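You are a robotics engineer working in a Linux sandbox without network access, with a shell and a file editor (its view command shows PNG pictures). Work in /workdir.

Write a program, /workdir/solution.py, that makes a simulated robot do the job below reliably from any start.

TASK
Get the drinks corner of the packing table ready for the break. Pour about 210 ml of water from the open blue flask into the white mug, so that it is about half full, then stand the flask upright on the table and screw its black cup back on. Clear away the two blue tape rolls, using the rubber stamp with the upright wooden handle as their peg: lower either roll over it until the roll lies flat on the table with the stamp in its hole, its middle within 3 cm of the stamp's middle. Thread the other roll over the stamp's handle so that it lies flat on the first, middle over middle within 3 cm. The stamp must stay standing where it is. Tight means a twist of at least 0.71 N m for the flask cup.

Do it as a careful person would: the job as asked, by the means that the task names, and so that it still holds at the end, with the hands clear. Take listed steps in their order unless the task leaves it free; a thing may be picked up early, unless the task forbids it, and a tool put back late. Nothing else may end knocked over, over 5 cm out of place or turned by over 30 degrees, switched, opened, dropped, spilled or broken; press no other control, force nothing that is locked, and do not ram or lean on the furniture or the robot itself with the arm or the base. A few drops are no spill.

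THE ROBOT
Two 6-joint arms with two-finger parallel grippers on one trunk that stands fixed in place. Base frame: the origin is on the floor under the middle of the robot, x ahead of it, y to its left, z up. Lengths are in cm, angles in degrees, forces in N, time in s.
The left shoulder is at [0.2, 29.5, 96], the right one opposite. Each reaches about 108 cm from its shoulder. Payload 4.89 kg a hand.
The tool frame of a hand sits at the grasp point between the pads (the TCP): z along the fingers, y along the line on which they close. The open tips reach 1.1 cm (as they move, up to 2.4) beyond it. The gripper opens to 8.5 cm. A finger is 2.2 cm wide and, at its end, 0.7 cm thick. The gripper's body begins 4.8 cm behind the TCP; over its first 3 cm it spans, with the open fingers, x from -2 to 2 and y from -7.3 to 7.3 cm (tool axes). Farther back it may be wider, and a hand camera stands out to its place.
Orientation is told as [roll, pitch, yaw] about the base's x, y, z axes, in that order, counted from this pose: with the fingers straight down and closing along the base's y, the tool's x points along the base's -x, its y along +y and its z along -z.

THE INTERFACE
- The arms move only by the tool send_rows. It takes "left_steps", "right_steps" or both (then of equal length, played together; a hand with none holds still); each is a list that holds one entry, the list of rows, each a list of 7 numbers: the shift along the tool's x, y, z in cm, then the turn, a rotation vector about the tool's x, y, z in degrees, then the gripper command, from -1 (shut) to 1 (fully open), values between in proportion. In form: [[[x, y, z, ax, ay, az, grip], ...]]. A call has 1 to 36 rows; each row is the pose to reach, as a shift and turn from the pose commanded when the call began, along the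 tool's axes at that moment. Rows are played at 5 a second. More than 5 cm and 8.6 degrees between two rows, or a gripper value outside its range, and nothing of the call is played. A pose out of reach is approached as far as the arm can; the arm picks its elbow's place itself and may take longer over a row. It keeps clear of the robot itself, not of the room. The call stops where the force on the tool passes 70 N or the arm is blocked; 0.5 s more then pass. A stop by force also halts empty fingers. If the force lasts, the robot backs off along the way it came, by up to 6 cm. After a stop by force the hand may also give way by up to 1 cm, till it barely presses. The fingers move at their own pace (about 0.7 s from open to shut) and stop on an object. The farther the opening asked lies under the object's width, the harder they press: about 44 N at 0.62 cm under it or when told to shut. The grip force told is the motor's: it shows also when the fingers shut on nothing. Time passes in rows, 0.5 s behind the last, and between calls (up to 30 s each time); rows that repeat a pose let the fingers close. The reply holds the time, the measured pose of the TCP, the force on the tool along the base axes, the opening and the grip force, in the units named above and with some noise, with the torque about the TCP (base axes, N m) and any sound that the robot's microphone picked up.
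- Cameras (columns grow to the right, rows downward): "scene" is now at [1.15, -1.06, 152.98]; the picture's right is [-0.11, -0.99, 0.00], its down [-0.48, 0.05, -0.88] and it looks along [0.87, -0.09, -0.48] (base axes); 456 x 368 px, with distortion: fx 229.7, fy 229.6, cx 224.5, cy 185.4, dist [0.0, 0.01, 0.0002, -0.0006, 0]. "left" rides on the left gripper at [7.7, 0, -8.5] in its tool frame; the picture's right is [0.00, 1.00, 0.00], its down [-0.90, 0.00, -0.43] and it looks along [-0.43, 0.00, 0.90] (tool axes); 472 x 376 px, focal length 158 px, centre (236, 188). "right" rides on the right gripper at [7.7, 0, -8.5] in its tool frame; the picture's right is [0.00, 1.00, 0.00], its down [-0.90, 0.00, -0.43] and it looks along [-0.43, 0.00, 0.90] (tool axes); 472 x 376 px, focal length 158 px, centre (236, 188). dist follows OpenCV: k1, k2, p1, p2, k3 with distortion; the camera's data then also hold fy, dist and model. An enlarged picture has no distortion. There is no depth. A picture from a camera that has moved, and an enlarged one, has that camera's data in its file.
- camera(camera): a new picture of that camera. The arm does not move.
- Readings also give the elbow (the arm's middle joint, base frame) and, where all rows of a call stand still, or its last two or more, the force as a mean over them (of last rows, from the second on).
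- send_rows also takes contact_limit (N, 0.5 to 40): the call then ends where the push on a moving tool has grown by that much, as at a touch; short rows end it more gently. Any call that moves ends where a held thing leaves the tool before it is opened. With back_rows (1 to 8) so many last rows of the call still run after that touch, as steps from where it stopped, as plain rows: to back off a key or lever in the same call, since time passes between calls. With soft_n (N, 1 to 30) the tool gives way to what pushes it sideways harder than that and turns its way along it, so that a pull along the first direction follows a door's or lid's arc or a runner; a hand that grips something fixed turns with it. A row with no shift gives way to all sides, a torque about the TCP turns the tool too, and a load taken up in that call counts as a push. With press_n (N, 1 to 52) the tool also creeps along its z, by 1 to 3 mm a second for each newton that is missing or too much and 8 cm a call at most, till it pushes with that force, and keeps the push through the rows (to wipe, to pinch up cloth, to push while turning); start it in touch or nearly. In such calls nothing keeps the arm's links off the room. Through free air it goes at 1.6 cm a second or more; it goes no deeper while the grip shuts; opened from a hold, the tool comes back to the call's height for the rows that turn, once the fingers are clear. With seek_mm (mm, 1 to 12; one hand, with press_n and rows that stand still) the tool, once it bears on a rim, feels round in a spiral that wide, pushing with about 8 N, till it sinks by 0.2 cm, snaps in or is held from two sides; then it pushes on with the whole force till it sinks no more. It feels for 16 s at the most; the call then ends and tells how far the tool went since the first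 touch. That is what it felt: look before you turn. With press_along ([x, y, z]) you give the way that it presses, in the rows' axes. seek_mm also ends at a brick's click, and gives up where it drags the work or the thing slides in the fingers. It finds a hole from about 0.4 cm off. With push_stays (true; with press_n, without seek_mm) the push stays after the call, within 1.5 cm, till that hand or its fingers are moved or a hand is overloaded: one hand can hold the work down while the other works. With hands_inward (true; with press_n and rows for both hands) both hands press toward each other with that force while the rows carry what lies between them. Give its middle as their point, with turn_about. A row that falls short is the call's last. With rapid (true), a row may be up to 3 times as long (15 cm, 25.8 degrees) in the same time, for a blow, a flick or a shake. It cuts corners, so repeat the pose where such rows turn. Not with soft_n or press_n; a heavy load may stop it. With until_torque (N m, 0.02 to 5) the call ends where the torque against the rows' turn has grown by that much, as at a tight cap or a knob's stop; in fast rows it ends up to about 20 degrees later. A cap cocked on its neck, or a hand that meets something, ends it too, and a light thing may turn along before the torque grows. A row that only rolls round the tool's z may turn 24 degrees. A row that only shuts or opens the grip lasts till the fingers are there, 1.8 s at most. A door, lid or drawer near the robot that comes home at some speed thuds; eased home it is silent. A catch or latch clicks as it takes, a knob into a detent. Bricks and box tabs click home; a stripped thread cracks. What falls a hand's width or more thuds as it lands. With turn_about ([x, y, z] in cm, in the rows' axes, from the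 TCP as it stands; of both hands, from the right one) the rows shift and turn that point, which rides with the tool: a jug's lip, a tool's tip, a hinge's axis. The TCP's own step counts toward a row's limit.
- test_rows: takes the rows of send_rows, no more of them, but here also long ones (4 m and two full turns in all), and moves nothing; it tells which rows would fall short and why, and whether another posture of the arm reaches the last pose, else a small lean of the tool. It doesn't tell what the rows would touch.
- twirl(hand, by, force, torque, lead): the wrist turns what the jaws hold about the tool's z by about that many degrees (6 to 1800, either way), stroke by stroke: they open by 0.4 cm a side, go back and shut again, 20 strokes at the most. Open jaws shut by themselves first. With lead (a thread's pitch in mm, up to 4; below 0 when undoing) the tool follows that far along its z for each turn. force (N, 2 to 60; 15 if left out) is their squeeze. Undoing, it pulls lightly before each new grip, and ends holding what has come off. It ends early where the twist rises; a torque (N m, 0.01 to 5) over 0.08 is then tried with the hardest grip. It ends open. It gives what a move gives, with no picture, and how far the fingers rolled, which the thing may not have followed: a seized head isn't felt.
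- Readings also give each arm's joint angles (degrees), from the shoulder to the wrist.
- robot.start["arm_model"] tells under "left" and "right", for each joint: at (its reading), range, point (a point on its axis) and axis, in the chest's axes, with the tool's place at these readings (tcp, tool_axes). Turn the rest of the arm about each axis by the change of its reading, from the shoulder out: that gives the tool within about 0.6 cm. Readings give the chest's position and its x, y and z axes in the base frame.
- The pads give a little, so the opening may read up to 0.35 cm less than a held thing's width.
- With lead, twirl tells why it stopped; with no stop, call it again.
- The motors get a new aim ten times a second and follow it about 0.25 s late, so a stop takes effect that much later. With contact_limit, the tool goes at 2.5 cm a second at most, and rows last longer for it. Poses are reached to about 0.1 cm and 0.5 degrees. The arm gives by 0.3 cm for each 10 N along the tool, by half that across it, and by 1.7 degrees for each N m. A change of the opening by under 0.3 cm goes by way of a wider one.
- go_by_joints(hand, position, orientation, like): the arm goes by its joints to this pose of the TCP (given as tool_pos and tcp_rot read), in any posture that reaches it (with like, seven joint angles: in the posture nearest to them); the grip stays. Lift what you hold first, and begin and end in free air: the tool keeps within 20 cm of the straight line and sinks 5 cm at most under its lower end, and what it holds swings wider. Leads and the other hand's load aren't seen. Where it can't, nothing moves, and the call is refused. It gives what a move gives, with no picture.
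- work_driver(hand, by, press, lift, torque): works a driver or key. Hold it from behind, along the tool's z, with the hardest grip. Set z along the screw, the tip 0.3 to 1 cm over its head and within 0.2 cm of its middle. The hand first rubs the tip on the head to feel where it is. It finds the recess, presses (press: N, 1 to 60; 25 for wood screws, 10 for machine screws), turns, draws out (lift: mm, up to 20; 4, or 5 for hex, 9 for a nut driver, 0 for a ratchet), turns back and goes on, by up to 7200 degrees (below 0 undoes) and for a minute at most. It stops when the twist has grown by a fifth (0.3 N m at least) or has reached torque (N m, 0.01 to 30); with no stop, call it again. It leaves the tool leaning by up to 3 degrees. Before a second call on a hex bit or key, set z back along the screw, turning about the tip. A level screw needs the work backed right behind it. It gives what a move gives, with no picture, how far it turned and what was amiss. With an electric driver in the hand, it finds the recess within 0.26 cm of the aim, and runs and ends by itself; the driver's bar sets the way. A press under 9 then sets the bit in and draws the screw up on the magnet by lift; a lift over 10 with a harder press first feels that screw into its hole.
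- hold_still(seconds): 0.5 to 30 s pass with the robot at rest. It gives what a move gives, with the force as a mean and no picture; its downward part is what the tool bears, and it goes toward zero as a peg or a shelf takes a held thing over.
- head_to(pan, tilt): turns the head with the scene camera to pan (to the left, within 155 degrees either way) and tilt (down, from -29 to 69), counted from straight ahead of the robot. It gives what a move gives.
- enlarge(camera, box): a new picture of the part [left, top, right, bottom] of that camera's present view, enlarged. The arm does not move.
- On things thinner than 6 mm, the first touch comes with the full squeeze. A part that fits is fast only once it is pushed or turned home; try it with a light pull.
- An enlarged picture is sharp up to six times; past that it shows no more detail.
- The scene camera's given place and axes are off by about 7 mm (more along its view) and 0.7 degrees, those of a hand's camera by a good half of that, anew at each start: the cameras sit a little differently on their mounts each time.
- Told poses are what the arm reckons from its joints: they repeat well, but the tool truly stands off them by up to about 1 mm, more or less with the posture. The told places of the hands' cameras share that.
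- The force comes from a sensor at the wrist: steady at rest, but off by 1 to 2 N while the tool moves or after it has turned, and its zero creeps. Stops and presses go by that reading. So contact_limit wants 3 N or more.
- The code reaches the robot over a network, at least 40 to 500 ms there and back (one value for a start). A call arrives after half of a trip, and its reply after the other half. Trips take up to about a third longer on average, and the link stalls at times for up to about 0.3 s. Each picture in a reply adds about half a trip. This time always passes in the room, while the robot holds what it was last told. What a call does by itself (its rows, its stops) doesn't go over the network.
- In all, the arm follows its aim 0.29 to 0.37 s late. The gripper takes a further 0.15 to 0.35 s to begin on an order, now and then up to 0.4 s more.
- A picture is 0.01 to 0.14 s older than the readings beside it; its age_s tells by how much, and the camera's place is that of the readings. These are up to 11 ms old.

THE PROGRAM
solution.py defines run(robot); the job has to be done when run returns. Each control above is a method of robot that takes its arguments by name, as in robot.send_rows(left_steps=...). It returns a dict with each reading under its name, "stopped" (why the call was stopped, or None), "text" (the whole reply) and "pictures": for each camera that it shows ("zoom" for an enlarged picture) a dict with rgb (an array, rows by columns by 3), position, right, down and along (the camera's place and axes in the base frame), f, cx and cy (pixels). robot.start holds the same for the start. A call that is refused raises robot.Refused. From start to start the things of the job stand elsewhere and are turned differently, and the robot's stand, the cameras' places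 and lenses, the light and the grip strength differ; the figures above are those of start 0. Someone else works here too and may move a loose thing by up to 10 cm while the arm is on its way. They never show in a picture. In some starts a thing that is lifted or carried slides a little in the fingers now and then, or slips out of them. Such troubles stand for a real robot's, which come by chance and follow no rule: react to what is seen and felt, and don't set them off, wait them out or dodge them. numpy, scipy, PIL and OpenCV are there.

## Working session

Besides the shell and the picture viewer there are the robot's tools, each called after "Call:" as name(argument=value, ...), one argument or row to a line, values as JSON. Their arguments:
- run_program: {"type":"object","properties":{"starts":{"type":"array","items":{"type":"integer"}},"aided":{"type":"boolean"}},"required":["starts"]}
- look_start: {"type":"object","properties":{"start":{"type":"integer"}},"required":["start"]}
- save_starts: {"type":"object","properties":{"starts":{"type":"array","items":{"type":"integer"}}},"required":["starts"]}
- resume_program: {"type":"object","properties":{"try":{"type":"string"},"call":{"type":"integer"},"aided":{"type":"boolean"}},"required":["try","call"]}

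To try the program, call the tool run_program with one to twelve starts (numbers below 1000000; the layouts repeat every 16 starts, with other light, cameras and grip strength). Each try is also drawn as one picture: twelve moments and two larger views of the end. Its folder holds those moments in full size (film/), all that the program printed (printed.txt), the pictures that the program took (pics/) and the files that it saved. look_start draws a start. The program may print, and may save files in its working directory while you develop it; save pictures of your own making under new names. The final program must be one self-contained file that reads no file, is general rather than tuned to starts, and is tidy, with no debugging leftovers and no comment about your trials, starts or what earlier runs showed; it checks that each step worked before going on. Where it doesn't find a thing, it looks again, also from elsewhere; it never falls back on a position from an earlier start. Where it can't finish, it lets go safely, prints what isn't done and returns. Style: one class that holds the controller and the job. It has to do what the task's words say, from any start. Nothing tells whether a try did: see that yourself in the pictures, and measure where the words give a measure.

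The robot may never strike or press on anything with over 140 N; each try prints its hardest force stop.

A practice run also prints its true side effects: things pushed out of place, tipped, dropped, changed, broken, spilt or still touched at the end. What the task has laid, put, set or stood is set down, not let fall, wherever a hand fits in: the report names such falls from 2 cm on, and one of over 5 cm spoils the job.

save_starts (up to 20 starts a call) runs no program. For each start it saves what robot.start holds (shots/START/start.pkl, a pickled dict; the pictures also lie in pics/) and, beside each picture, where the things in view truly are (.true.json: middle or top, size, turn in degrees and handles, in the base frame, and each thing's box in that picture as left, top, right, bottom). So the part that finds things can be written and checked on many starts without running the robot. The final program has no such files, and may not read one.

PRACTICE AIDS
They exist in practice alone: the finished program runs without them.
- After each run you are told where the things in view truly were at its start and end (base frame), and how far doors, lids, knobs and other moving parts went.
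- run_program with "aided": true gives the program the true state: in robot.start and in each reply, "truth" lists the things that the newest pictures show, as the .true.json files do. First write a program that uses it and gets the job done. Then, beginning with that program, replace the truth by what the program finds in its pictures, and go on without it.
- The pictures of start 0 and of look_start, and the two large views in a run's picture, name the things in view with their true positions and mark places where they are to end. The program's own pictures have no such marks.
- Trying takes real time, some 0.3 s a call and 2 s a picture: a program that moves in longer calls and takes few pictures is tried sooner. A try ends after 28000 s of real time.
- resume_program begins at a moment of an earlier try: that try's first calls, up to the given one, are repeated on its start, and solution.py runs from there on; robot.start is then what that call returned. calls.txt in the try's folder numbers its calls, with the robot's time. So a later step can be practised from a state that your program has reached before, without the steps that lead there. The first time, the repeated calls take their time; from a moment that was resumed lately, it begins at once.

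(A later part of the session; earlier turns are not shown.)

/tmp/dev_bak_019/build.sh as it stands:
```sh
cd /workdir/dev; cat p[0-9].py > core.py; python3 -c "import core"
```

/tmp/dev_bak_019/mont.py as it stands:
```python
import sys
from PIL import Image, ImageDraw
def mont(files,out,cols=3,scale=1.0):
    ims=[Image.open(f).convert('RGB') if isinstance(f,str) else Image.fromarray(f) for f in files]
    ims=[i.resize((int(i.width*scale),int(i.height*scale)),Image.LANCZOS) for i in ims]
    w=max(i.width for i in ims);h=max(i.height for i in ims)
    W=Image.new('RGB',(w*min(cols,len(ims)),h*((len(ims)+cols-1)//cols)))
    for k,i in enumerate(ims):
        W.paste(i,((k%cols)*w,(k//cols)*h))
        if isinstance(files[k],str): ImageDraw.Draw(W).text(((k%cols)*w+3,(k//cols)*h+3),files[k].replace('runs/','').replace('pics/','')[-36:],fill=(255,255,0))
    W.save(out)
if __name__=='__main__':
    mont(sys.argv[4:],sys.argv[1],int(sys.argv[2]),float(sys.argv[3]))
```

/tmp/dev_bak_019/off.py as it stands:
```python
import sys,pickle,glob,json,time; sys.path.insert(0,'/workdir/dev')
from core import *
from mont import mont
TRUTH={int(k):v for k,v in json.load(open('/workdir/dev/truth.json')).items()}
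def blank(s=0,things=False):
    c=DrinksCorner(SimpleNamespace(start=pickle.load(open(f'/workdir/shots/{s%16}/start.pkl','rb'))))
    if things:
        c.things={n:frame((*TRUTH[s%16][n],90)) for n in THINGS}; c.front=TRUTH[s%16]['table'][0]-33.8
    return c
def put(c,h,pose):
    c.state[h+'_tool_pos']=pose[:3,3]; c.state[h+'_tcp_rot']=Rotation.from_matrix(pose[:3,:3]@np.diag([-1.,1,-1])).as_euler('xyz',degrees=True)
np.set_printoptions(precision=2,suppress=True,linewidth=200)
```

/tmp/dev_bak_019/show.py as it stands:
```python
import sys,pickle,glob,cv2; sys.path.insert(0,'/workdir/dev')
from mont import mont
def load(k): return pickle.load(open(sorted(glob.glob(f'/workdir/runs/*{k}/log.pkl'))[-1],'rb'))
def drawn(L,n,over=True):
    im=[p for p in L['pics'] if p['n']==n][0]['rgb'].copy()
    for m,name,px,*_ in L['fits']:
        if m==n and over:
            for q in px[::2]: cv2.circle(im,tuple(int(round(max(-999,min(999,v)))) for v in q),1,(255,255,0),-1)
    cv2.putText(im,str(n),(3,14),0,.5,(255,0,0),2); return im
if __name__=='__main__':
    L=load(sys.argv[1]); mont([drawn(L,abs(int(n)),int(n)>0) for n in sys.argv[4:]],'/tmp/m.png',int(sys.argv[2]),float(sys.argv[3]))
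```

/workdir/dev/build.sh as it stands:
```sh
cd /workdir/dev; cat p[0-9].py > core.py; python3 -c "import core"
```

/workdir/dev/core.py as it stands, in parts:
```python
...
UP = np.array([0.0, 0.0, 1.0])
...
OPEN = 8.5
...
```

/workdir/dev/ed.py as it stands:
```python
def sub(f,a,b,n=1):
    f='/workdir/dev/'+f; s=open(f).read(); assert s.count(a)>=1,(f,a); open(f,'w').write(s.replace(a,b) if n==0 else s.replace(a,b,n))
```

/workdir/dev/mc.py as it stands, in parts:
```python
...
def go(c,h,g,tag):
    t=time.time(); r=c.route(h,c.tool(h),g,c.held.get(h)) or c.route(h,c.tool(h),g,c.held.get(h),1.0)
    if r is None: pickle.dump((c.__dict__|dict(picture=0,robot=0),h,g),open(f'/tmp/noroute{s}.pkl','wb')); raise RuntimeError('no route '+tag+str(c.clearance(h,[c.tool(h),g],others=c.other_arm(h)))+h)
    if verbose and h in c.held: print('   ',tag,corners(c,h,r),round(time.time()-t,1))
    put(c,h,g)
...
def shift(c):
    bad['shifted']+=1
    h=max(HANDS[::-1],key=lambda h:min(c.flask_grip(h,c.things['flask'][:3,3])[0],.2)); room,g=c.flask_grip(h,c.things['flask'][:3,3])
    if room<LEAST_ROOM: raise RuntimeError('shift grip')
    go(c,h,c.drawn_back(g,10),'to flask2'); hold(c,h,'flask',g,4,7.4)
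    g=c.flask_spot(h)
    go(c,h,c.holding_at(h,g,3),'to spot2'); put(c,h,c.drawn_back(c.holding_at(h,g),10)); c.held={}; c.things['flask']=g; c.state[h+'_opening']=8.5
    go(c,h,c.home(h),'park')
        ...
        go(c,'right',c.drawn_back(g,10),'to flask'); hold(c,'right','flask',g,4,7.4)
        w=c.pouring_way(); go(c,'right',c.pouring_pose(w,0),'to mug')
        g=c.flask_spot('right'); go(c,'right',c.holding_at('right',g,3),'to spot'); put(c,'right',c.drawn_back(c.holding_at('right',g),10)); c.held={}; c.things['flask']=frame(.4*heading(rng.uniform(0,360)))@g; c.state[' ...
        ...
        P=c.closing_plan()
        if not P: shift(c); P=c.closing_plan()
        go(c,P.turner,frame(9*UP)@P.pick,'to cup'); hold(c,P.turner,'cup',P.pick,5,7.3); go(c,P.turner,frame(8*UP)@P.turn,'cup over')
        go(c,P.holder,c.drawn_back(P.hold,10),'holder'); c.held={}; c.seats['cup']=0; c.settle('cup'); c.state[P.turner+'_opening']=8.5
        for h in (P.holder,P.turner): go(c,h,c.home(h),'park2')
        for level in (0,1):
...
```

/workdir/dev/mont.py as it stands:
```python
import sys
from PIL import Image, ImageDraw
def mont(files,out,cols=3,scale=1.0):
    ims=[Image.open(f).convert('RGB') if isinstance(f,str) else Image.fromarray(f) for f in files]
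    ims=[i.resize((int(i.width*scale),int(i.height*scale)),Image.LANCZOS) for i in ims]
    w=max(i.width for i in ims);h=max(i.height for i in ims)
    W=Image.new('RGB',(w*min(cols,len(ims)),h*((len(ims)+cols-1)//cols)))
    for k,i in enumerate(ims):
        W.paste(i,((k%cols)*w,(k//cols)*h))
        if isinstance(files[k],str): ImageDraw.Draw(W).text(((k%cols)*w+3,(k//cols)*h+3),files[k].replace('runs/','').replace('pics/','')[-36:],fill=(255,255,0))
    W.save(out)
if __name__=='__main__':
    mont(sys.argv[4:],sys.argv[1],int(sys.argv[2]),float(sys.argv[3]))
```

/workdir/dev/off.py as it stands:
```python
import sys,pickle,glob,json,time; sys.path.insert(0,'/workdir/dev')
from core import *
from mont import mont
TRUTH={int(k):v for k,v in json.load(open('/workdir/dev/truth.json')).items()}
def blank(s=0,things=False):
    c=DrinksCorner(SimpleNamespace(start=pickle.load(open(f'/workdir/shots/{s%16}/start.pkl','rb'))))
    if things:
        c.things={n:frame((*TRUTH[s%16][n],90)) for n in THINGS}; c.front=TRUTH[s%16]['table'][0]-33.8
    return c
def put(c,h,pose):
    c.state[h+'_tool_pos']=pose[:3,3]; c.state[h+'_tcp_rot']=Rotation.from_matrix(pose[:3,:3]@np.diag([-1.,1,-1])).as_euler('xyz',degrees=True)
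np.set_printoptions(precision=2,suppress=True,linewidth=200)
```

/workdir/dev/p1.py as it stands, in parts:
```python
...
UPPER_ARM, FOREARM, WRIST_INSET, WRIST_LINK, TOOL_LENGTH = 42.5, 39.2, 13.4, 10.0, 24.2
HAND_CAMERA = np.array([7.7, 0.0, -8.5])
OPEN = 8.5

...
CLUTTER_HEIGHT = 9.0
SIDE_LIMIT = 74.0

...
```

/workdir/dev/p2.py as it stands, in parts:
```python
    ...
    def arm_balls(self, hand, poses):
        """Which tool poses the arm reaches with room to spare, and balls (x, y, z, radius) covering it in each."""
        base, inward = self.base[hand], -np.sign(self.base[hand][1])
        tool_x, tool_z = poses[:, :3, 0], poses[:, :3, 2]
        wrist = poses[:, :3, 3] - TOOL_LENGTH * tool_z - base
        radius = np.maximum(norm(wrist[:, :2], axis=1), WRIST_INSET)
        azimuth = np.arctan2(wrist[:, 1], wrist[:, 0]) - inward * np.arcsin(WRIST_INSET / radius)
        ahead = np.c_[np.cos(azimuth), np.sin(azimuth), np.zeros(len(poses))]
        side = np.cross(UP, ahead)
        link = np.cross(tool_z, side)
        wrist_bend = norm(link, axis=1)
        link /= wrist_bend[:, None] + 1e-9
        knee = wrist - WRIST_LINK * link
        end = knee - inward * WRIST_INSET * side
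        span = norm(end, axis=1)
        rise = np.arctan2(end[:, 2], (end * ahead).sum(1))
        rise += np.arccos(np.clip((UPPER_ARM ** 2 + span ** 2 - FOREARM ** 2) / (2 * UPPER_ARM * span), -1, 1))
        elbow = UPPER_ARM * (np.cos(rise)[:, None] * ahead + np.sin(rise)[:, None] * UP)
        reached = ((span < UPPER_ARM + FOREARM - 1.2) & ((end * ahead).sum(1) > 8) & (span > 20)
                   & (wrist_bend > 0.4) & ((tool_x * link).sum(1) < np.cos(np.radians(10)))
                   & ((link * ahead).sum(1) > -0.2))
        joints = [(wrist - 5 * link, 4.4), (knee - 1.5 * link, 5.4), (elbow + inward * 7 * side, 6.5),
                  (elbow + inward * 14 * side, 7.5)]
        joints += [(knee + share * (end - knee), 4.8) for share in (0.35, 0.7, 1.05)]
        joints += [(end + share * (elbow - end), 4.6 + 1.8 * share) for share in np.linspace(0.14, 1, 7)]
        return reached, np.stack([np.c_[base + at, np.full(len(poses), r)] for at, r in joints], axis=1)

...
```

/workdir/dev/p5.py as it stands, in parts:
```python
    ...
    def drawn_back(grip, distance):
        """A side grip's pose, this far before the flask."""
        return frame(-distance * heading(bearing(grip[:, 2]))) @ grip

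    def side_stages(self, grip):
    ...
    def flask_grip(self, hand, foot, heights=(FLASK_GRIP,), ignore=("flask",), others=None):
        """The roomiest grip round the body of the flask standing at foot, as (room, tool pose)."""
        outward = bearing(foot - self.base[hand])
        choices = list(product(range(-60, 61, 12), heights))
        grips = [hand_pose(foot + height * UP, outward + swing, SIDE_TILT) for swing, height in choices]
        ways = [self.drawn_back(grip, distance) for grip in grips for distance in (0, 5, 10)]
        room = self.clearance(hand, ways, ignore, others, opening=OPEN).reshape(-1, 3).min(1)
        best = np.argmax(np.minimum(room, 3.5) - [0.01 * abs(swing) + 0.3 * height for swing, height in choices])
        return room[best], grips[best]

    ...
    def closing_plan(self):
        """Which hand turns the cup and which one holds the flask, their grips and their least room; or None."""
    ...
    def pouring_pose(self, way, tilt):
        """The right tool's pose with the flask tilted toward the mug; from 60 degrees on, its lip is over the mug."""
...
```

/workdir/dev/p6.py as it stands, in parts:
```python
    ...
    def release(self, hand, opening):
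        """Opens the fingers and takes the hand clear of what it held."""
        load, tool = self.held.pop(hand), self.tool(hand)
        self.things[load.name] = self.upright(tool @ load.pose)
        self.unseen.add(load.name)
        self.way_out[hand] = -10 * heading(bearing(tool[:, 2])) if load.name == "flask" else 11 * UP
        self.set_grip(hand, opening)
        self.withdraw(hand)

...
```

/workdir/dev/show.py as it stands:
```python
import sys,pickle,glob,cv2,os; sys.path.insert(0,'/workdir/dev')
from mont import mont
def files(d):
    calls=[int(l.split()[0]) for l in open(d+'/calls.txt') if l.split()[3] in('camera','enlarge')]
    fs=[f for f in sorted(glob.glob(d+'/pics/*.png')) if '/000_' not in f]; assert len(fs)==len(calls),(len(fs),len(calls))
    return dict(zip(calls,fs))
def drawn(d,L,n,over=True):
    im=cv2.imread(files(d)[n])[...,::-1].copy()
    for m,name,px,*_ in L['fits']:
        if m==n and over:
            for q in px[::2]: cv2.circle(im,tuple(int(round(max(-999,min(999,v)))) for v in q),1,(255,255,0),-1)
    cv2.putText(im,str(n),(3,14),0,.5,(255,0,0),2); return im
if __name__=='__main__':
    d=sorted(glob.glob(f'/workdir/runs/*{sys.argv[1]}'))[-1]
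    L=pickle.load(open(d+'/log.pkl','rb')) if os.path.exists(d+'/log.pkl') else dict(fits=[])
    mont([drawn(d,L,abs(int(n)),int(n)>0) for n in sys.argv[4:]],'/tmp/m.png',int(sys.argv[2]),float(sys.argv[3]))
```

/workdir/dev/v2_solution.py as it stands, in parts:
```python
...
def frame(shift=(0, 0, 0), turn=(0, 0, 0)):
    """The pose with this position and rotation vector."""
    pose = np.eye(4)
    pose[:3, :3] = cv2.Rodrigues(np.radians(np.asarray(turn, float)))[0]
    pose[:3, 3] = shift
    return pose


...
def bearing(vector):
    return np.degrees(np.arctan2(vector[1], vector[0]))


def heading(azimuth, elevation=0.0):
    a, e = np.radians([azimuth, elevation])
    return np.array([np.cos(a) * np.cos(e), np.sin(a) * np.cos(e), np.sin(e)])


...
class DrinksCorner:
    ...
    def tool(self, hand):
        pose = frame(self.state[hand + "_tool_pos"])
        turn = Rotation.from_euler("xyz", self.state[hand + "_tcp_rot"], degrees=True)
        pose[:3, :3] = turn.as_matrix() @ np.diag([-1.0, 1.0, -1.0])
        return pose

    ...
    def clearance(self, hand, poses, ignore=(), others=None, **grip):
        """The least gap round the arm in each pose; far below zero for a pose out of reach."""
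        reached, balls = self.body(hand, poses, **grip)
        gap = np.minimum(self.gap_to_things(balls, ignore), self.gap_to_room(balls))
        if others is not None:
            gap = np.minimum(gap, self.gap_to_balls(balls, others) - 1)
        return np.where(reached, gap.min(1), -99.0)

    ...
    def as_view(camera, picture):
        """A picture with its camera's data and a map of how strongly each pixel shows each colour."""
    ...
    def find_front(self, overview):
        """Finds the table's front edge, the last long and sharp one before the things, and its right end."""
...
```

```bash
cd /workdir/dev; python3 - <<'E'
from ed import sub
sub('p2.py','''        reached = ((span < UPPER_ARM + FOREARM - 1.2) & ((end * ahead).sum(1) > 8) & (span > 20)
                   & (wrist_bend > 0.4) & ((tool_x * link).sum(1) < np.cos(np.radians(10)))
                   & ((link * ahead).sum(1) > -0.2))
''','''        wrist_bend = np.degrees(np.arccos(np.clip(inward * (tool_z * side).sum(1), -1, 1)))
        reached = ((span < UPPER_ARM + FOREARM - 1.2) & ((end * ahead).sum(1) > 8) & (span > 20)
                   & (wrist_bend > WRIST_RANGE[0]) & (wrist_bend < WRIST_RANGE[1])
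                   & ((tool_x * link).sum(1) < np.cos(np.radians(10))) & ((link * ahead).sum(1) > -0.2))
''')
sub('p2.py','''        wrist_bend = norm(link, axis=1)
        link /= wrist_bend[:, None] + 1e-9
''','''        link /= norm(link, axis=1, keepdims=True) + 1e-9
''')
sub('p1.py','''HAND_CAMERA = np.array([7.7, 0.0, -8.5])
''','''WRIST_RANGE = (24.0, 139.0)
''')
sub('p1.py','SIDE_LIMIT = 74.0','SIDE_LIMIT = 69.0')
E
grep -n HAND_CAMERA p*.py; sh build.sh; (timeout 560 python3 mc.py 1 none 1 v > /tmp/a.txt 2>&1 &  timeout 560 python3 mc.py 2 mug 3 > /tmp/b.txt 2>&1; wait); cat /tmp/a.txt /tmp/b.txt
```

```text
0
    to mug [65, 5, 4] [64, -29, 4] [72, -43, 10] [82, -43, 10] 0.7
    to spot [82, -43, 10] [65, -38, 3] [68, -14, 3] 0.2
    cup over [63, 15, 5] [65, 1, 16] [57, -5, 30] [68, -14, 28] 1.2
    roll over [78, 32, 5] [78, 32, 12] [66, 29, 12] 0.3
    roll over [91, -6, 5] [76, 19, 12] [66, 29, 12] 0.7
1
    to mug [61, -15, 4] [67, -37, 10] [77, -47, 10] 0.5
    to spot [77, -47, 10] [61, -36, 10] [61, -22, 3] 0.2
    cup over [63, 10, 5] [62, 8, 5] [62, -6, 30] [61, -22, 28] 0.6
    roll over [88, 16, 5] [81, 19, 12] [71, 9, 12] 0.4
    roll over [89, -7, 5] [81, -2, 12] [71, 8, 12] 0.4
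2
    to mug [79, -19, 4] [71, -25, 4] [66, -35, 4] [71, -45, 4] [82, -51, 10] 0.4
    to spot [82, -51, 10] [66, -47, 3] [70, -24, 3] 0.2
    cup over [68, 5, 5] [69, -9, 30] [70, -23, 28] 0.7
    roll over [89, 6, 5] [78, 14, 12] [68, 24, 12] 0.5
    roll over [96, -13, 5] [78, 14, 12] [68, 24, 12] 0.6
3
    to mug [58, -9, 4] [64, -11, 4] [64, -25, 10] 0.2
    to spot [64, -25, 10] [72, -24, 3] 0.1
    cup over [63, 5, 5] [67, -9, 30] [72, -24, 28] 0.8
    roll over [89, 24, 5] [83, 21, 22] [76, 17, 12] 0.3
    roll over [86, -16, 5] [76, 3, 12] [76, 17, 12] 0.6
4
    to mug [68, -10, 4] [68, -10, 11] [77, -15, 10] [81, -25, 10] [77, -35, 4] [66, -40, 10] 0.3
    to spot [66, -40, 10] [66, -40, 3] 0.1
    cup over [68, 10, 5] [67, -15, 30] [66, -39, 28] 1.0
    roll over [88, 12, 5] [88, 12, 12] [75, 19, 12] 0.4
    roll over [93, -5, 5] [85, 9, 12] [75, 19, 12] 0.5
5
    to mug [68, 0, 4] [78, -22, 10] [74, -44, 4] [60, -44, 10] 1.1
    to spot [60, -44, 10] [60, -44, 17] [75, -24, 10] [61, -3, 3] 0.5
    cup over [63, 15, 5] [62, 6, 30] [61, -3, 28] 0.6
    roll over [85, 16, 5] [70, 26, 12] [61, 36, 12] 0.5
    roll over [84, 0, 5] [70, 26, 12] [61, 36, 12] 0.6
6
    to mug [75, 24, 4] [75, 24, 11] [67, -19, 4] [77, -29, 10] 0.5
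    to spot [77, -29, 10] [68, -29, 3] 0.0
    cup over [63, 10, 5] [66, -10, 30] [68, -29, 28] 0.8
    roll over [77, 8, 5] [77, 8, 12] [86, 18, 12] 0.5
    roll over [84, -10, 5] [76, 8, 12] [86, 18, 12] 0.6
7
    to mug [62, -10, 4] [55, -41, 4] [67, -52, 10] 0.5
    to spot [67, -52, 10] [56, -48, 3] [56, -28, 3] [64, -24, 3] 0.5
    cup over [63, 5, 5] [64, -9, 30] [64, -23, 28] 0.6
    roll over [83, 9, 5] [83, 9, 12] [88, 19, 12] 0.4
    roll over [78, -15, 5] [79, 9, 12] [88, 19, 12] 0.6
8
    to mug [74, -15, 4] [68, -26, 10] 0.1
    to spot [68, -26, 10] [66, -27, 3] 0.1
    cup over [68, 5, 5] [67, -11, 30] [66, -27, 28] 0.8
    roll over [89, -15, 5] [89, -15, 12] [88, 0, 12] 0.4
    roll over [91, 19, 5] [83, 13, 12] [88, 1, 12] 0.4
9
    to mug [79, 7, 4] [49, -52, 17] [49, -52, 10] 1.3
    to spot [49, -52, 10] [49, -38, 14] [59, -23, 10] [68, -22, 3] 0.5
    cup over [63, 10, 5] [66, -6, 30] [68, -22, 28] 0.8
    roll over [85, 28, 5] [85, 28, 12] [76, 16, 12] 0.3
    roll over [90, -7, 5] [86, 6, 12] [76, 16, 12] 0.5
10
    to mug [73, -6, 4] [82, -12, 10] [86, -22, 10] [82, -32, 10] [71, -37, 10] 0.5
    to spot [71, -37, 10] [64, -44, 3] 0.0
    cup over [63, 5, 5] [64, -20, 30] [65, -45, 28] 1.0
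    roll over [93, 0, 5] [87, 8, 12] [77, 17, 12] 0.4
    roll over [94, -16, 5] [77, 3, 12] [77, 17, 12] 0.5
11
    to mug [76, -5, 4] [84, -11, 4] [88, -21, 10] [84, -31, 10] [72, -37, 10] 0.6
    to spot [72, -37, 10] [60, -31, 10] [56, -21, 3] [60, -11, 3] [68, -6, 3] 0.6
    cup over [63, 5, 5] [65, 13, 5] [55, -1, 29] [68, -6, 28] 0.9
    roll over [85, 14, 5] [76, 17, 12] [70, 27, 12] 0.3
    roll over [84, -29, 5] [84, -29, 19] [77, -1, 32] [70, 27, 12] 1.6
12
    to mug [65, -6, 4] [62, -36, 10] [80, -46, 10] 0.4
    to spot [80, -46, 10] [60, -35, 7] [61, -22, 3] 0.1
    cup over [63, 10, 5] [62, -6, 30] [61, -22, 28] 0.7
    roll over [89, 27, 5] [89, 27, 12] [79, 31, 12] 0.3
    roll over [97, -11, 5] [79, 17, 12] [79, 31, 12] 0.6
13
    to mug [58, 21, 4] [58, 21, 11] [68, -42, 17] [68, -42, 10] 1.1
    to spot [68, -42, 10] [61, -40, 3] 0.0
    cup over [63, 10, 5] [62, -1, 5] [62, -15, 30] [61, -40, 28] 0.9
    roll over [82, 11, 5] [82, 11, 12] [88, 22, 12] 0.4
    roll over [90, -11, 5] [88, 8, 12] [88, 22, 12] 0.5
14
    to mug [68, -2, 4] [65, -10, 4] [79, -24, 10] [76, -46, 4] [62, -46, 10] 0.4
    to spot [62, -46, 10] [62, -46, 17] [77, -23, 10] [72, 20, 10] [72, 20, 3] 0.8
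    cup over [63, 10, 5] [63, 10, 29] [71, 20, 28] 0.6
    roll over [83, -7, 5] [74, -1, 19] [82, 13, 32] [81, 33, 26] [72, 35, 19] [81, 33, 12] 2.2
    to spot2 [71, 20, 4] [68, -8, 3] 0.1
    roll over [85, 11, 5] [82, 19, 12] [82, 33, 12] 0.4
15
    to mug [67, -8, 4] [65, -14, 4] [75, -38, 4] [83, -41, 10] 0.4
    to spot [83, -41, 10] [64, -29, 3] 0.1
    cup over [63, 10, 5] [64, -9, 30] [64, -29, 28] 0.7
    roll over [86, 27, 5] [76, 29, 12] [65, 26, 12] 0.3
    roll over [87, -7, 5] [74, 16, 12] [65, 25, 12] 0.5
none {'shifted': 1} of 16
Traceback (most recent call last):
  File "/workdir/dev/mc.py", line 50, in <module>
    go(c,P.turner,frame(9*UP)@P.pick,'to cup'); hold(c,P.turner,'cup',P.pick,5,7.3); go(c,P.turner,frame(8*UP)@P.turn,'cup over')
         ^^^^^^^^
AttributeError: 'NoneType' object has no attribute 'turner'
```

```bash
cd /workdir/dev; cat t8.py; cat dbg.py; cat wrapper.py; cat sum.sh; cat ends.py
```

```text
import sys,pickle,glob,re,time; sys.path.insert(0,'/workdir/dev')
from core import *
class R: start=pickle.load(open('/workdir/shots/0/start.pkl','rb'))
for d in sorted(glob.glob('/workdir/runs/02[01]*')):
    c=DrinksCorner(R); L=pickle.load(open(d+'/log.pkl','rb'))
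    n=int(next(re.match(r'\[(\d+)',l)[1] for l in open(d+'/out.txt') if '> flask_spot' in l))
    c.__dict__.update(pickle.loads(L['snaps'][n])); t=time.time(); g=c.flask_spot('right'); t=time.time()-t
    old=pickle.loads(L['snaps'][max(L['snaps'])])['things']['flask']; c.held={}
    print(d[-11:],g[:2,3].round(1),'was',old[:2,3].round(1),'room',round(c.room_to_close(g),1),'front',c.front,'end',getattr(c,'right_end',0),round(t,1),'s')
import sys,pickle,time,functools,traceback; sys.path.insert(0,'/workdir/dev')
import core
from core import *
np.set_printoptions(precision=2,suppress=True,linewidth=200)
def ps(p): return f"{p[:3,3].round(2)} lean {lean_of(p):.1f}"
KEY={'flask':'vacuum flask','mug':'enamel mug','roll':'masking tape','stamp':'stamp','cup':'cup'}
class Spy:
    def __init__(s,robot):
        s.r=robot; s.start=robot.start; s.Refused=robot.Refused; s.n=0; s.t=robot.start.get('time',0); s.pics=[]; s.seen={}; s.c=None
    def watch(s,truth):
        for t in truth or []:
            k=[k for k,v in KEY.items() if t['name'].endswith(v)]
            if not k or 'centre' not in t: continue
            c=np.array(t['centre']); old=s.seen.setdefault(k[0],[])
            if old and min(norm(c-o) for o in old)>0.25 and k[0] not in [kind_of(l.name) for l in s.c.held.values()]:
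                print(f"   [{s.n}] TRUE {k[0]} now {c} tilt {t.get('tilt')} was {min(old,key=lambda o:norm(c-o))}")
            if not old or min(norm(c-o) for o in old)>0.25: old.append(c)
    def __getattr__(s,k):
        f=getattr(s.r,k)
        def g(**kw):
            r=f(**kw); s.n+=1; s.t=r.get('time',s.t)
            if r.get('pictures'): s.watch(r.get('truth'))
            for c,p in r.get('pictures',{}).items():
                p['n']=s.n; p['cam']=kw.get('camera'); p['truth']=r.get('truth'); s.pics.append({a:b for a,b in p.items() if a!='rgb'})
            if r.get('stopped'): print(f"   [{s.n}] {k} STOP {r['stopped'][:90]}",r.get('left_opening'),r.get('right_opening'))
            snd={a:b for a,b in r.items() if 'sound' in a.lower() and b}
            if snd: print(f"   [{s.n}] SOUND {snd}")
            return r
        return g
class Dbg(DrinksCorner):
    def __init__(s,robot):
        super().__init__(Spy(robot)); s.robot.c=s; s.fits=[]; s.depth=0; s.snaps={}; s.recent=[]
    def say(s,*a): print(f"[{s.robot.n} {s.robot.t:.0f}s]"+' '*s.depth,*a)
    @staticmethod
    def as_view(camera,picture):
        v=DrinksCorner.as_view(camera,picture); v.n=picture.get('n'); v.truth=picture.get('truth'); return v
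    def log(s,name,f,tag='',hand=None):
        if f is None: s.say(tag,name,'NOT SEEN',[round(float(x.support),2) for x in s.recent[-3:]]); return
        pts=s.outline(f.view,kind_of(name),f.pose)[0]; s.fits.append((f.view.n,name,s.project(f.view,carried(f.pose,pts))[0],f.pose,f.support))
        e=''
        T=[t for t in (f.view.truth or []) if t['name'].endswith(KEY[kind_of(name)])]
        if T:
            mid=carried(f.pose,UP*{'flask':12.65,'mug':4,'roll':1.25,'stamp':3.95,'cup':3.3}[kind_of(name)])
            e='err %s'%min([mid-np.array(t['centre']) for t in T],key=norm).round(2)
            if hand:
                t=min(T,key=lambda t:norm(mid-t['centre'])); ld=s.held[hand]; nom=s.tool(hand)@ld.first_pose
                e+=f" TRUE slid {(np.array(t['centre'])-carried(nom,carried(inv(f.pose),mid))).round(1)} tilt {t['tilt']} vs {lean_of(nom):.0f}"
        if hand:
            rel=inv(s.tool(hand)@s.held[hand].first_pose)@f.pose
            e+=f" open {s.state[hand+'_opening']} rel {rel[:3,3].round(1)} {turn_of(rel).round(1)}"
        s.say(tag,name,f.view.camera,ps(f.pose),f"yaw {bearing(f.pose[:,0]):.0f} sup {f.support:.2f}",e)
    def fit(s,*a,**k):
        f=super().fit(*a,**k); s.recent=s.recent[-40:]+[f]; return f
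    def confirm(s,name,wide,guess,*a,**k):
        s.recent=[]; f=super().confirm(name,wide,guess,*a,**k); s.log(name,f,'confirm'); return f
    def check_load(s,hand,*a):
        ld=s.held[hand]; ld.__dict__.setdefault('first_pose',ld.pose); s.recent=[]
        try: return super().check_load(hand,*a)
        finally:
            if s.recent: s.log(ld.name,max(s.recent,key=lambda f:f.support),'in hand',hand)
    def mug_view(s):
        try: return super().mug_view()
        finally: s.log('mug',s.recent[-1],'watch')
    def water_in_mug(s,view,mug):
        w=super().water_in_mug(view,mug); s.say('LEVEL',round(lean_of(s.tool('right')@s.held['right'].pose),1),w and round(w),'before',round(s.water),'Fz',s.state['right_mean force'][2]); return w
    def lower_onto(s,hand,seat):
        h=super().lower_onto(hand,seat); s.say(s.held[hand].name,'down at',round(h,2),s.state[hand+'_force'],s.tool(hand)[:3,3]); return h
    def play(s,hand,poses,**k):
        r=super().play(hand,poses,**k)
        if 'cup' in s.settled and len(s.way_out)==2 and s.opening[hand]==0: s.say('twist',s.state[hand+'_joint angles'][-1],s.state['left_torque'],s.state['right_torque'],s.state[hand+'_gripper_force'])
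        return r
    def roll_plan(s,level):
        p=super().roll_plan(level); s.say('roll plan',p and (p.name,p.hand,round(float(p.room),1))); return p
    def snapshot(s):
        s.snaps[s.robot.n]=pickle.dumps({k:v for k,v in s.__dict__.items() if k not in('robot','fits','snaps','state','depth','recent')}|{'state':{k:v for k,v in s.state.items() if k!='pictures'}})
    def save(s):
        pickle.dump(dict(pics=s.robot.pics,fits=s.fits,snaps=s.snaps,mount=s.mount),open('log.pkl','wb'))
def traced(name):
    f=getattr(Dbg,name)
    @functools.wraps(f)
    def g(s,*a,**k):
        s.snapshot()
        s.say('>',name,*[ps(x) if isinstance(x,np.ndarray) and x.shape==(4,4) else x if isinstance(x,(str,int,float)) else '' for x in a]); s.depth+=1
        try: return f(s,*a,**k)
        except RuntimeError as e:
            if not hasattr(e,'told'): s.say('!!',name,e); e.told=1
            raise
        finally: s.depth-=1
    setattr(Dbg,name,g)
for n in 'travel find survey calibrate review flask_spot pouring_way close_flask stack_rolls lay_roll take_flask pour fill_mug seat_cup screw_down shift_flask clear_hands set_down take let_go reach_for'.split():
    if hasattr(Dbg,n): traced(n)
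def go(robot,body,resume=None):
    keep=sys.stdout; sys.stdout=open('out.txt','w',buffering=1)
    if resume:
        robot.start.setdefault('arm_model',pickle.load(open('/workdir/shots/0/start.pkl','rb'))['arm_model'])
        if 'chest position' not in robot.start: robot.start.update(robot.hold_still(seconds=.5))
    c=Dbg(robot)
    if resume:
        st=c.state; c.__dict__.update(pickle.loads(pickle.load(open(f'/workdir/runs/{resume[0]}/log.pkl','rb'))['snaps'][resume[1]])); c.state=st; c.robot.n=resume[1]
    try: body(c)
    except Exception: traceback.print_exc(file=sys.stdout)
    finally: c.say('END cpu',round(time.process_time())); c.snapshot(); c.save(); sys.stdout=keep
import sys; sys.path.insert(0,'/workdir/dev')
from dbg import *
def run(robot): go(robot,Dbg.do_job)
for d in /workdir/runs/$1*; do echo "== $(basename $d) $(grep -E 'down at' $d/out.txt | sed 's/.*\] *\(.*\) down at \([-0-9.]*\).*/\1 \2/' | tr '\n' ';')"; grep -E "While|Not done|Done|Error|END|SOUND|left the tool" $d/out.txt | cut -c1-130; done
import sys,glob,json,cv2,numpy as np
sys.path.insert(0,'/workdir/dev'); from show import files
T=json.load(open('/workdir/dev/truth.json')); rows=[]
for d in sorted(glob.glob(f'/workdir/runs/{sys.argv[1]}*')):
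    s=int(d.split('start')[1]); t=T[str(s%16)]; F=files(d); J={n:json.load(open(f[:-3]+'json')) for n,f in F.items()}
    def px(j,p): v=np.array(p)-j['position']; z=v@j['along']; return np.array([v@j['right']/z*j['f']+j['cx'],v@j['down']/z*j['f']+j['cy']])
    Z=[n for n in F if 'zoom' in F[n]]
    mug=[n for n in Z if J[n]['position'][0]<10 and J[n]['f']>1000 and np.linalg.norm(px(J[n],(*t['mug'],94))-(228,184))<40][-1]
    cup=[n for n in Z if J[n]['position'][0]>30 and J[n]['position'][2]>125][-1]
    ims=[cv2.imread(F[mug]),cv2.imread(F[cup]),cv2.imread(F[Z[-1]]),cv2.imread([f for f in F.values() if 'scene' in f][-1])[90:230,215:390]]
    ims=[cv2.resize(i,(236,188),interpolation=cv2.INTER_AREA if k<3 else cv2.INTER_CUBIC) for k,i in enumerate(ims)]; cv2.putText(ims[0],str(s),(3,16),0,.6,(0,0,255),2); rows.append(np.hstack(ims)); print(s,'stamp',t['stamp'])
cv2.imwrite('/tmp/m.png',np.vstack([np.hstack(rows[i:i+2]) for i in range(0,len(rows),2)]))
```

```bash
cd /workdir/dev; cat > t12.py <<'E'
# right_end / front from the saved pictures of all unaided runs
from off import *
from show import files
for d in sorted(glob.glob('/workdir/runs/02[0-4]*')):
    s=int(d.split('start')[1]); c=blank(s,True); tf=c.front; F=files(d); N=sorted(F); J={n:json.load(open(F[n][:-3]+'json')) for n in N}
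    def px(j,p): v=np.array(p)-j['position']; z=v@j['along']; return np.array([v@j['right']/z*j['f']+j['cx'],v@j['down']/z*j['f']+j['cy']])
    T=[n for n in N if all(n+k in F and 'zoom' in F[n+k] and J[n+k]['position'][0]<10 and J[n+k]['f']<800 and norm(px(J[n+k],(74,y,98))-(228,184))<25 for k,y in enumerate((-33,0,33)))]
    out=[]
    for n in T[:2]:
        w=SimpleNamespace(tiles=[c.as_view('scene',J[n+k]|dict(rgb=cv2.imread(F[n+k])[...,::-1])) for k in range(3)])
        c.find_front(w); out.append((n,round(c.front-tf,1),c.right_end-TRUTH[s%16]['table'][1]+94.5))
    print(s,s%16,*[f'{a}: {b:.1f} {e:.1f} |' for a,b,e in out],end='   ')
E
python3 t12.py
```

```text
32 0 7: -1.8 1.5 | 80: -1.8 1.5 |   33 1 7: 0.2 1.5 | 80: 0.2 1.5 |   35 3 7: -0.8 -0.5 | 81: -0.8 -1.5 |   37 5 7: -0.5 1.5 | 80: -0.5 1.5 |   38 6 7: -1.2 2.5 | 80: -1.2 2.5 |   40 8 7: -0.8 -3.5 | 81: -0.8 -3.5 |   41 9 7: -0.5 -1.5 | 79: -0.5 -1.5 |   42 10 7: -0.5 -1.5 | 80: -0.5 -1.5 |   43 11 7: 0.2 -1.5 | 80: 0.2 -0.5 |   44 12 7: 0.0 -0.5 | 83: 0.0 -1.5 |   45 13 7: -1.2 -1.5 | 80: -1.2 -1.5 |   46 14 7: 0.0 0.5 | 82: -0.2 -0.5 |   47 15 7: -1.0 -1.5 | 82: -1.0 -1.5 |   48 0 7: -1.8 -1.5 | 80: -1.8 -1.5 |   49 1 7: -1.2 -1.5 | 80: -1.2 -1.5 |   50 2 7: -1.2 -3.5 | 80: -1.2 -3.5 |   51 3 7: 0.2 -1.5 | 80: 0.2 -0.5 |   52 4 7: 1.0 0.5 | 80: 1.0 0.5 |   53 5 7: -2.8 -0.5 | 80: -2.8 -0.5 |   54 6 7: -0.5 0.5 | 87: -0.5 0.5 |   55 7 7: 1.2 -1.5 | 81: 1.2 -1.5 |   56 8 7: -1.0 0.5 | 81: -0.8 0.5 |   57 9 7: -2.8 -4.5 | 79: -2.8 0.5 |   58 10 7: -1.2 -0.5 | 80: -1.0 -0.5 |   59 11 7: -1.2 -0.5 | 80: -1.8 -1.5 |   60 12 7: -1.8 0.5 | 82: -2.0 0.5 |   61 13 7: -0.8 -0.5 | 80: -0.8 -0.5 |   62 14 7: -1.8 0.5 | 82: -1.8 0.5 |   63 15 7: 0.0 -0.5 | 82: 0.0 0.5 |   64 0 7: 0.8 -0.5 | 80: 0.8 -0.5 |   65 1 7: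 0.2 -1.5 | 80: 0.2 -1.5 |   66 2 7: 1.2 -3.5 | 80: 1.2 -0.5 |   67 3 7: -2.2 -0.5 | 80: -2.2 -0.5 |   68 4 7: -1.2 2.5 | 80: -1.2 2.5 |   69 5 7: -1.5 -2.5 | 80: -1.5 -2.5 |   70 6 7: -2.5 -0.5 | 80: -2.2 -0.5 |   1003 11 7: 0.5 -1.5 | 80: 0.5 -2.5 |   2012 12 7: 1.0 -1.5 | 82: 1.0 -1.5 |   3021 13 7: 0.0 0.5 | 80: 0.0 0.5 |   4030 14 7: 0.5 -0.5 | 82: 0.5 -0.5 |   5039 15 7: -0.8 -0.5 | 82: -0.8 -0.5 |   60002 2 7: -0.5 0.5 | 80: -0.8 -3.5 |   700003 3 7: 1.2 -2.5 | 81: 1.2 -2.5 |   71 7 7: -1.0 -0.5 | 81: -1.0 -0.5 |   72 8 7: 0.8 0.5 | 81: 0.8 0.5 |   73 9 7: -0.8 -0.5 | 79: -0.8 -0.5 |   74 10 7: 0.8 -1.5 | 80: 0.5 -2.5 |   85 5 7: -1.2 -0.5 | 80: -1.2 -0.5 |   123456 0 7: -1.8 -0.5 | 80: -1.8 -0.5 |   160000 0 7: -2.0 1.5 | 80: -2.0 1.5 |   234567 7 7: -0.5 -0.5 | 81: -0.5 -0.5 |   320001 1 7: -0.8 -1.5 | 80: -0.8 -1.5 |   345678 14 7: -2.0 -0.5 | 82: -2.0 -0.5 |   456789 5 7: 0.0 0.5 | 80: 0.0 0.5 |   480004 4 7: -0.2 0.5 | 80: -0.5 0.5 |   567890 2 7: -0.8 1.5 | 80: -0.8 -2.5 |   640006 6 7: -1.8 0.5 | 80: -1.8 0.5 |   678901 5 7: -1.2 0.5 | 80: -1.2 0.5 |   800005 5 7: -0.5 0.5 | 82: -0.5 0.5 |   912345 9 7: -0.5 -0.5 | 79: -0.5 -0.5 |   
```

```bash
cd /workdir/dev; grep -n "drawn_back\|way_out" p*.py; python3 - <<'E'
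from ed import sub
sub('p5.py','''        """A side grip's pose, this far before the flask."""
        return frame(-distance * heading(bearing(grip[:, 2]))) @ grip
''','''        """A side grip's pose, this far before the flask on a way that slopes down to it."""
        return frame(distance * (0.7 * UP - heading(bearing(grip[:, 2])))) @ grip
''')
sub('p6.py','''        self.way_out[hand] = -10 * heading(bearing(tool[:, 2])) if load.name == "flask" else 11 * UP
''','''        self.way_out[hand] = (self.drawn_back(tool, 10) - tool)[:3, 3] if load.name == "flask" else 11 * UP
''')
sub('p5.py','for distance in (0, 5, 10)]\n        room = self.clearance(hand, ways, ignore, others, opening=OPEN).reshape(-1, 3).min(1)','for distance in (0, 2.5, 5, 10)]\n        room = self.clearance(hand, ways, ignore, others, opening=OPEN).reshape(len(grips), -1).min(1)')
sub('mc.py',"if not P: shift(c); P=c.closing_plan()\n","if not P: shift(c); P=c.closing_plan()\n        if not P: raise RuntimeError('closing room')\n        if verbose: print('    closing',P.turner,round(P.room,1),'pour room',round(c.clearance('right',PP,ignore=['mug','flask']).min(),1),w)\n")
sub('mc.py',"go(c,'right',c.pouring_pose(w,0),'to mug')","go(c,'right',c.pouring_pose(w,0),'to mug'); PP=[c.pouring_pose(w,t) for t in range(0,95,5)]")
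E
sh build.sh; (timeout 560 python3 mc.py 1 none 1 v > /tmp/a.txt 2>&1 &  timeout 560 python3 mc.py 2 mug 3 > /tmp/b.txt 2>&1; wait); grep -v "roll over\|cup over" /tmp/a.txt; cat /tmp/b.txt
```

```text
p1.py:142:        self.way_out = {}
p5.py:10:    def drawn_back(grip, distance):
p5.py:15:        return [self.drawn_back(grip, distance) for distance in (10, 7.5, 5, 2.5, 0, 0)]
p5.py:26:        ways = [self.drawn_back(grip, distance) for grip in grips for distance in (0, 5, 10)]
p6.py:27:            self.way_out[hand] = stages[0][:3, 3] - stage[:3, 3]
p6.py:84:        self.way_out[hand] = -10 * heading(bearing(tool[:, 2])) if load.name == "flask" else 11 * UP
p6.py:89:        self.move(hand, frame(self.way_out.pop(hand)) @ self.tool(hand), step=1.5)
p6.py:118:            elif hand in self.way_out and hand not in self.held:
p7.py:19:        self.way_out[turner] = CUP_HOVER * UP
0
    to mug [65, 5, 4] [64, -29, 4] [72, -43, 10] [82, -43, 10] 0.6
    to spot [82, -43, 10] [65, -38, 3] [68, -14, 3] 0.2
    closing right 3.7 pour room 8.8 namespace(side=-1, spin=22, azimuth=90, tilt=0.0)
1
    to mug [61, -15, 4] [67, -37, 10] [77, -47, 10] 0.4
    to spot [77, -47, 10] [61, -36, 10] [61, -22, 3] 0.1
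    closing right 3.6 pour room 7.8 namespace(side=-1, spin=22, azimuth=82, tilt=0.0)
2
    to mug [79, -19, 4] [71, -25, 4] [66, -35, 4] [71, -45, 4] [82, -51, 10] 0.3
    to spot [82, -51, 10] [66, -47, 3] [70, -24, 3] 0.2
    closing right 3.4 pour room 4.7 namespace(side=-1, spin=22, azimuth=82, tilt=0.0)
3
    to mug [58, -9, 4] [64, -11, 4] [64, -25, 10] 0.1
    to spot [64, -25, 10] [72, -24, 3] 0.1
    closing right 3.5 pour room 14.9 namespace(side=1, spin=45, azimuth=-90, tilt=0.0)
4
    to mug [69, -10, 4] [69, -10, 11] [77, -15, 10] [81, -25, 10] [77, -35, 4] [66, -40, 10] 0.3
    to spot [66, -40, 10] [66, -40, 3] 0.1
    closing right 3.5 pour room 12.6 namespace(side=-1, spin=12, azimuth=90, tilt=0.0)
5
    to mug [68, 0, 4] [78, -22, 10] [74, -44, 4] [60, -44, 10] 0.7
    to spot [60, -44, 10] [60, -44, 17] [75, -24, 10] [61, -3, 3] 0.5
    closing left 3.4 pour room 10.0 namespace(side=-1, spin=12, azimuth=90, tilt=0.0)
6
    to mug [75, 24, 4] [75, 24, 11] [67, -19, 4] [77, -29, 10] 0.5
    to spot [77, -29, 10] [68, -29, 3] 0.0
    closing right 3.5 pour room 7.8 namespace(side=1, spin=45, azimuth=-66, tilt=0.0)
7
    to mug [62, -10, 4] [55, -41, 4] [67, -52, 10] 0.5
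    to spot [67, -52, 10] [56, -48, 3] [56, -28, 3] [64, -24, 3] 0.5
    closing right 3.3 pour room 6.5 namespace(side=-1, spin=32, azimuth=74, tilt=0.0)
8
    to mug [74, -15, 4] [68, -26, 10] 0.1
    to spot [68, -26, 10] [66, -27, 3] 0.1
    closing right 3.4 pour room 12.9 namespace(side=1, spin=45, azimuth=-82, tilt=0.0)
9
    to mug [79, 7, 4] [49, -52, 17] [49, -52, 10] 1.4
    to spot [49, -52, 10] [49, -38, 14] [59, -23, 10] [68, -22, 3] 0.5
    closing right 3.4 pour room 10.0 namespace(side=-1, spin=45, azimuth=58, tilt=0.0)
10
    to mug [73, -6, 4] [82, -12, 10] [86, -22, 10] [82, -32, 10] [71, -37, 10] 0.4
    to spot [71, -37, 10] [64, -44, 3] 0.0
    closing right 3.8 pour room 13.8 namespace(side=-1, spin=22, azimuth=90, tilt=0.0)
11
    to mug [76, -5, 4] [84, -11, 10] [88, -21, 10] [84, -31, 10] [72, -37, 10] 0.6
    to spot [72, -37, 10] [60, -31, 10] [56, -21, 3] [60, -11, 3] [68, -6, 3] 0.6
    closing right 0.9 pour room 9.7 namespace(side=-1, spin=22, azimuth=90, tilt=0.0)
12
    to mug [65, -6, 4] [62, -36, 10] [80, -46, 10] 0.4
    to spot [80, -46, 10] [60, -35, 7] [61, -22, 3] 0.2
    closing right 3.6 pour room 6.0 namespace(side=-1, spin=22, azimuth=90, tilt=0.0)
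13
    to mug [58, 21, 4] [58, 21, 11] [68, -42, 17] [68, -42, 10] 1.3
    to spot [68, -42, 10] [61, -40, 3] 0.0
    closing right 3.6 pour room 10.7 namespace(side=-1, spin=12, azimuth=90, tilt=0.0)
14
    to mug [68, -2, 4] [65, -10, 4] [79, -24, 10] [76, -46, 4] [62, -46, 10] 0.4
    to spot [62, -46, 10] [62, -46, 17] [77, -23, 10] [72, 20, 10] [72, 20, 3] 0.9
    closing left 3.4 pour room 8.8 namespace(side=-1, spin=12, azimuth=90, tilt=0.0)
    to spot2 [71, 20, 4] [68, -8, 3] 0.1
15
    to mug [67, -8, 4] [65, -14, 4] [75, -38, 4] [83, -41, 10] 0.3
    to spot [83, -41, 10] [64, -29, 3] 0.1
    closing right 3.4 pour room 8.0 namespace(side=-1, spin=32, azimuth=82, tilt=0.0)
none {'shifted': 1} of 16
4 closing room {'cup': [68, 10], 'mug': [71, -28], 'stamp': [75, 19], 'roll 1': [88, 12], 'roll 2': [93, -6], 'flask': [69, -10]}
mug {'shifted': 1, 'closing room': 1} of 48
```

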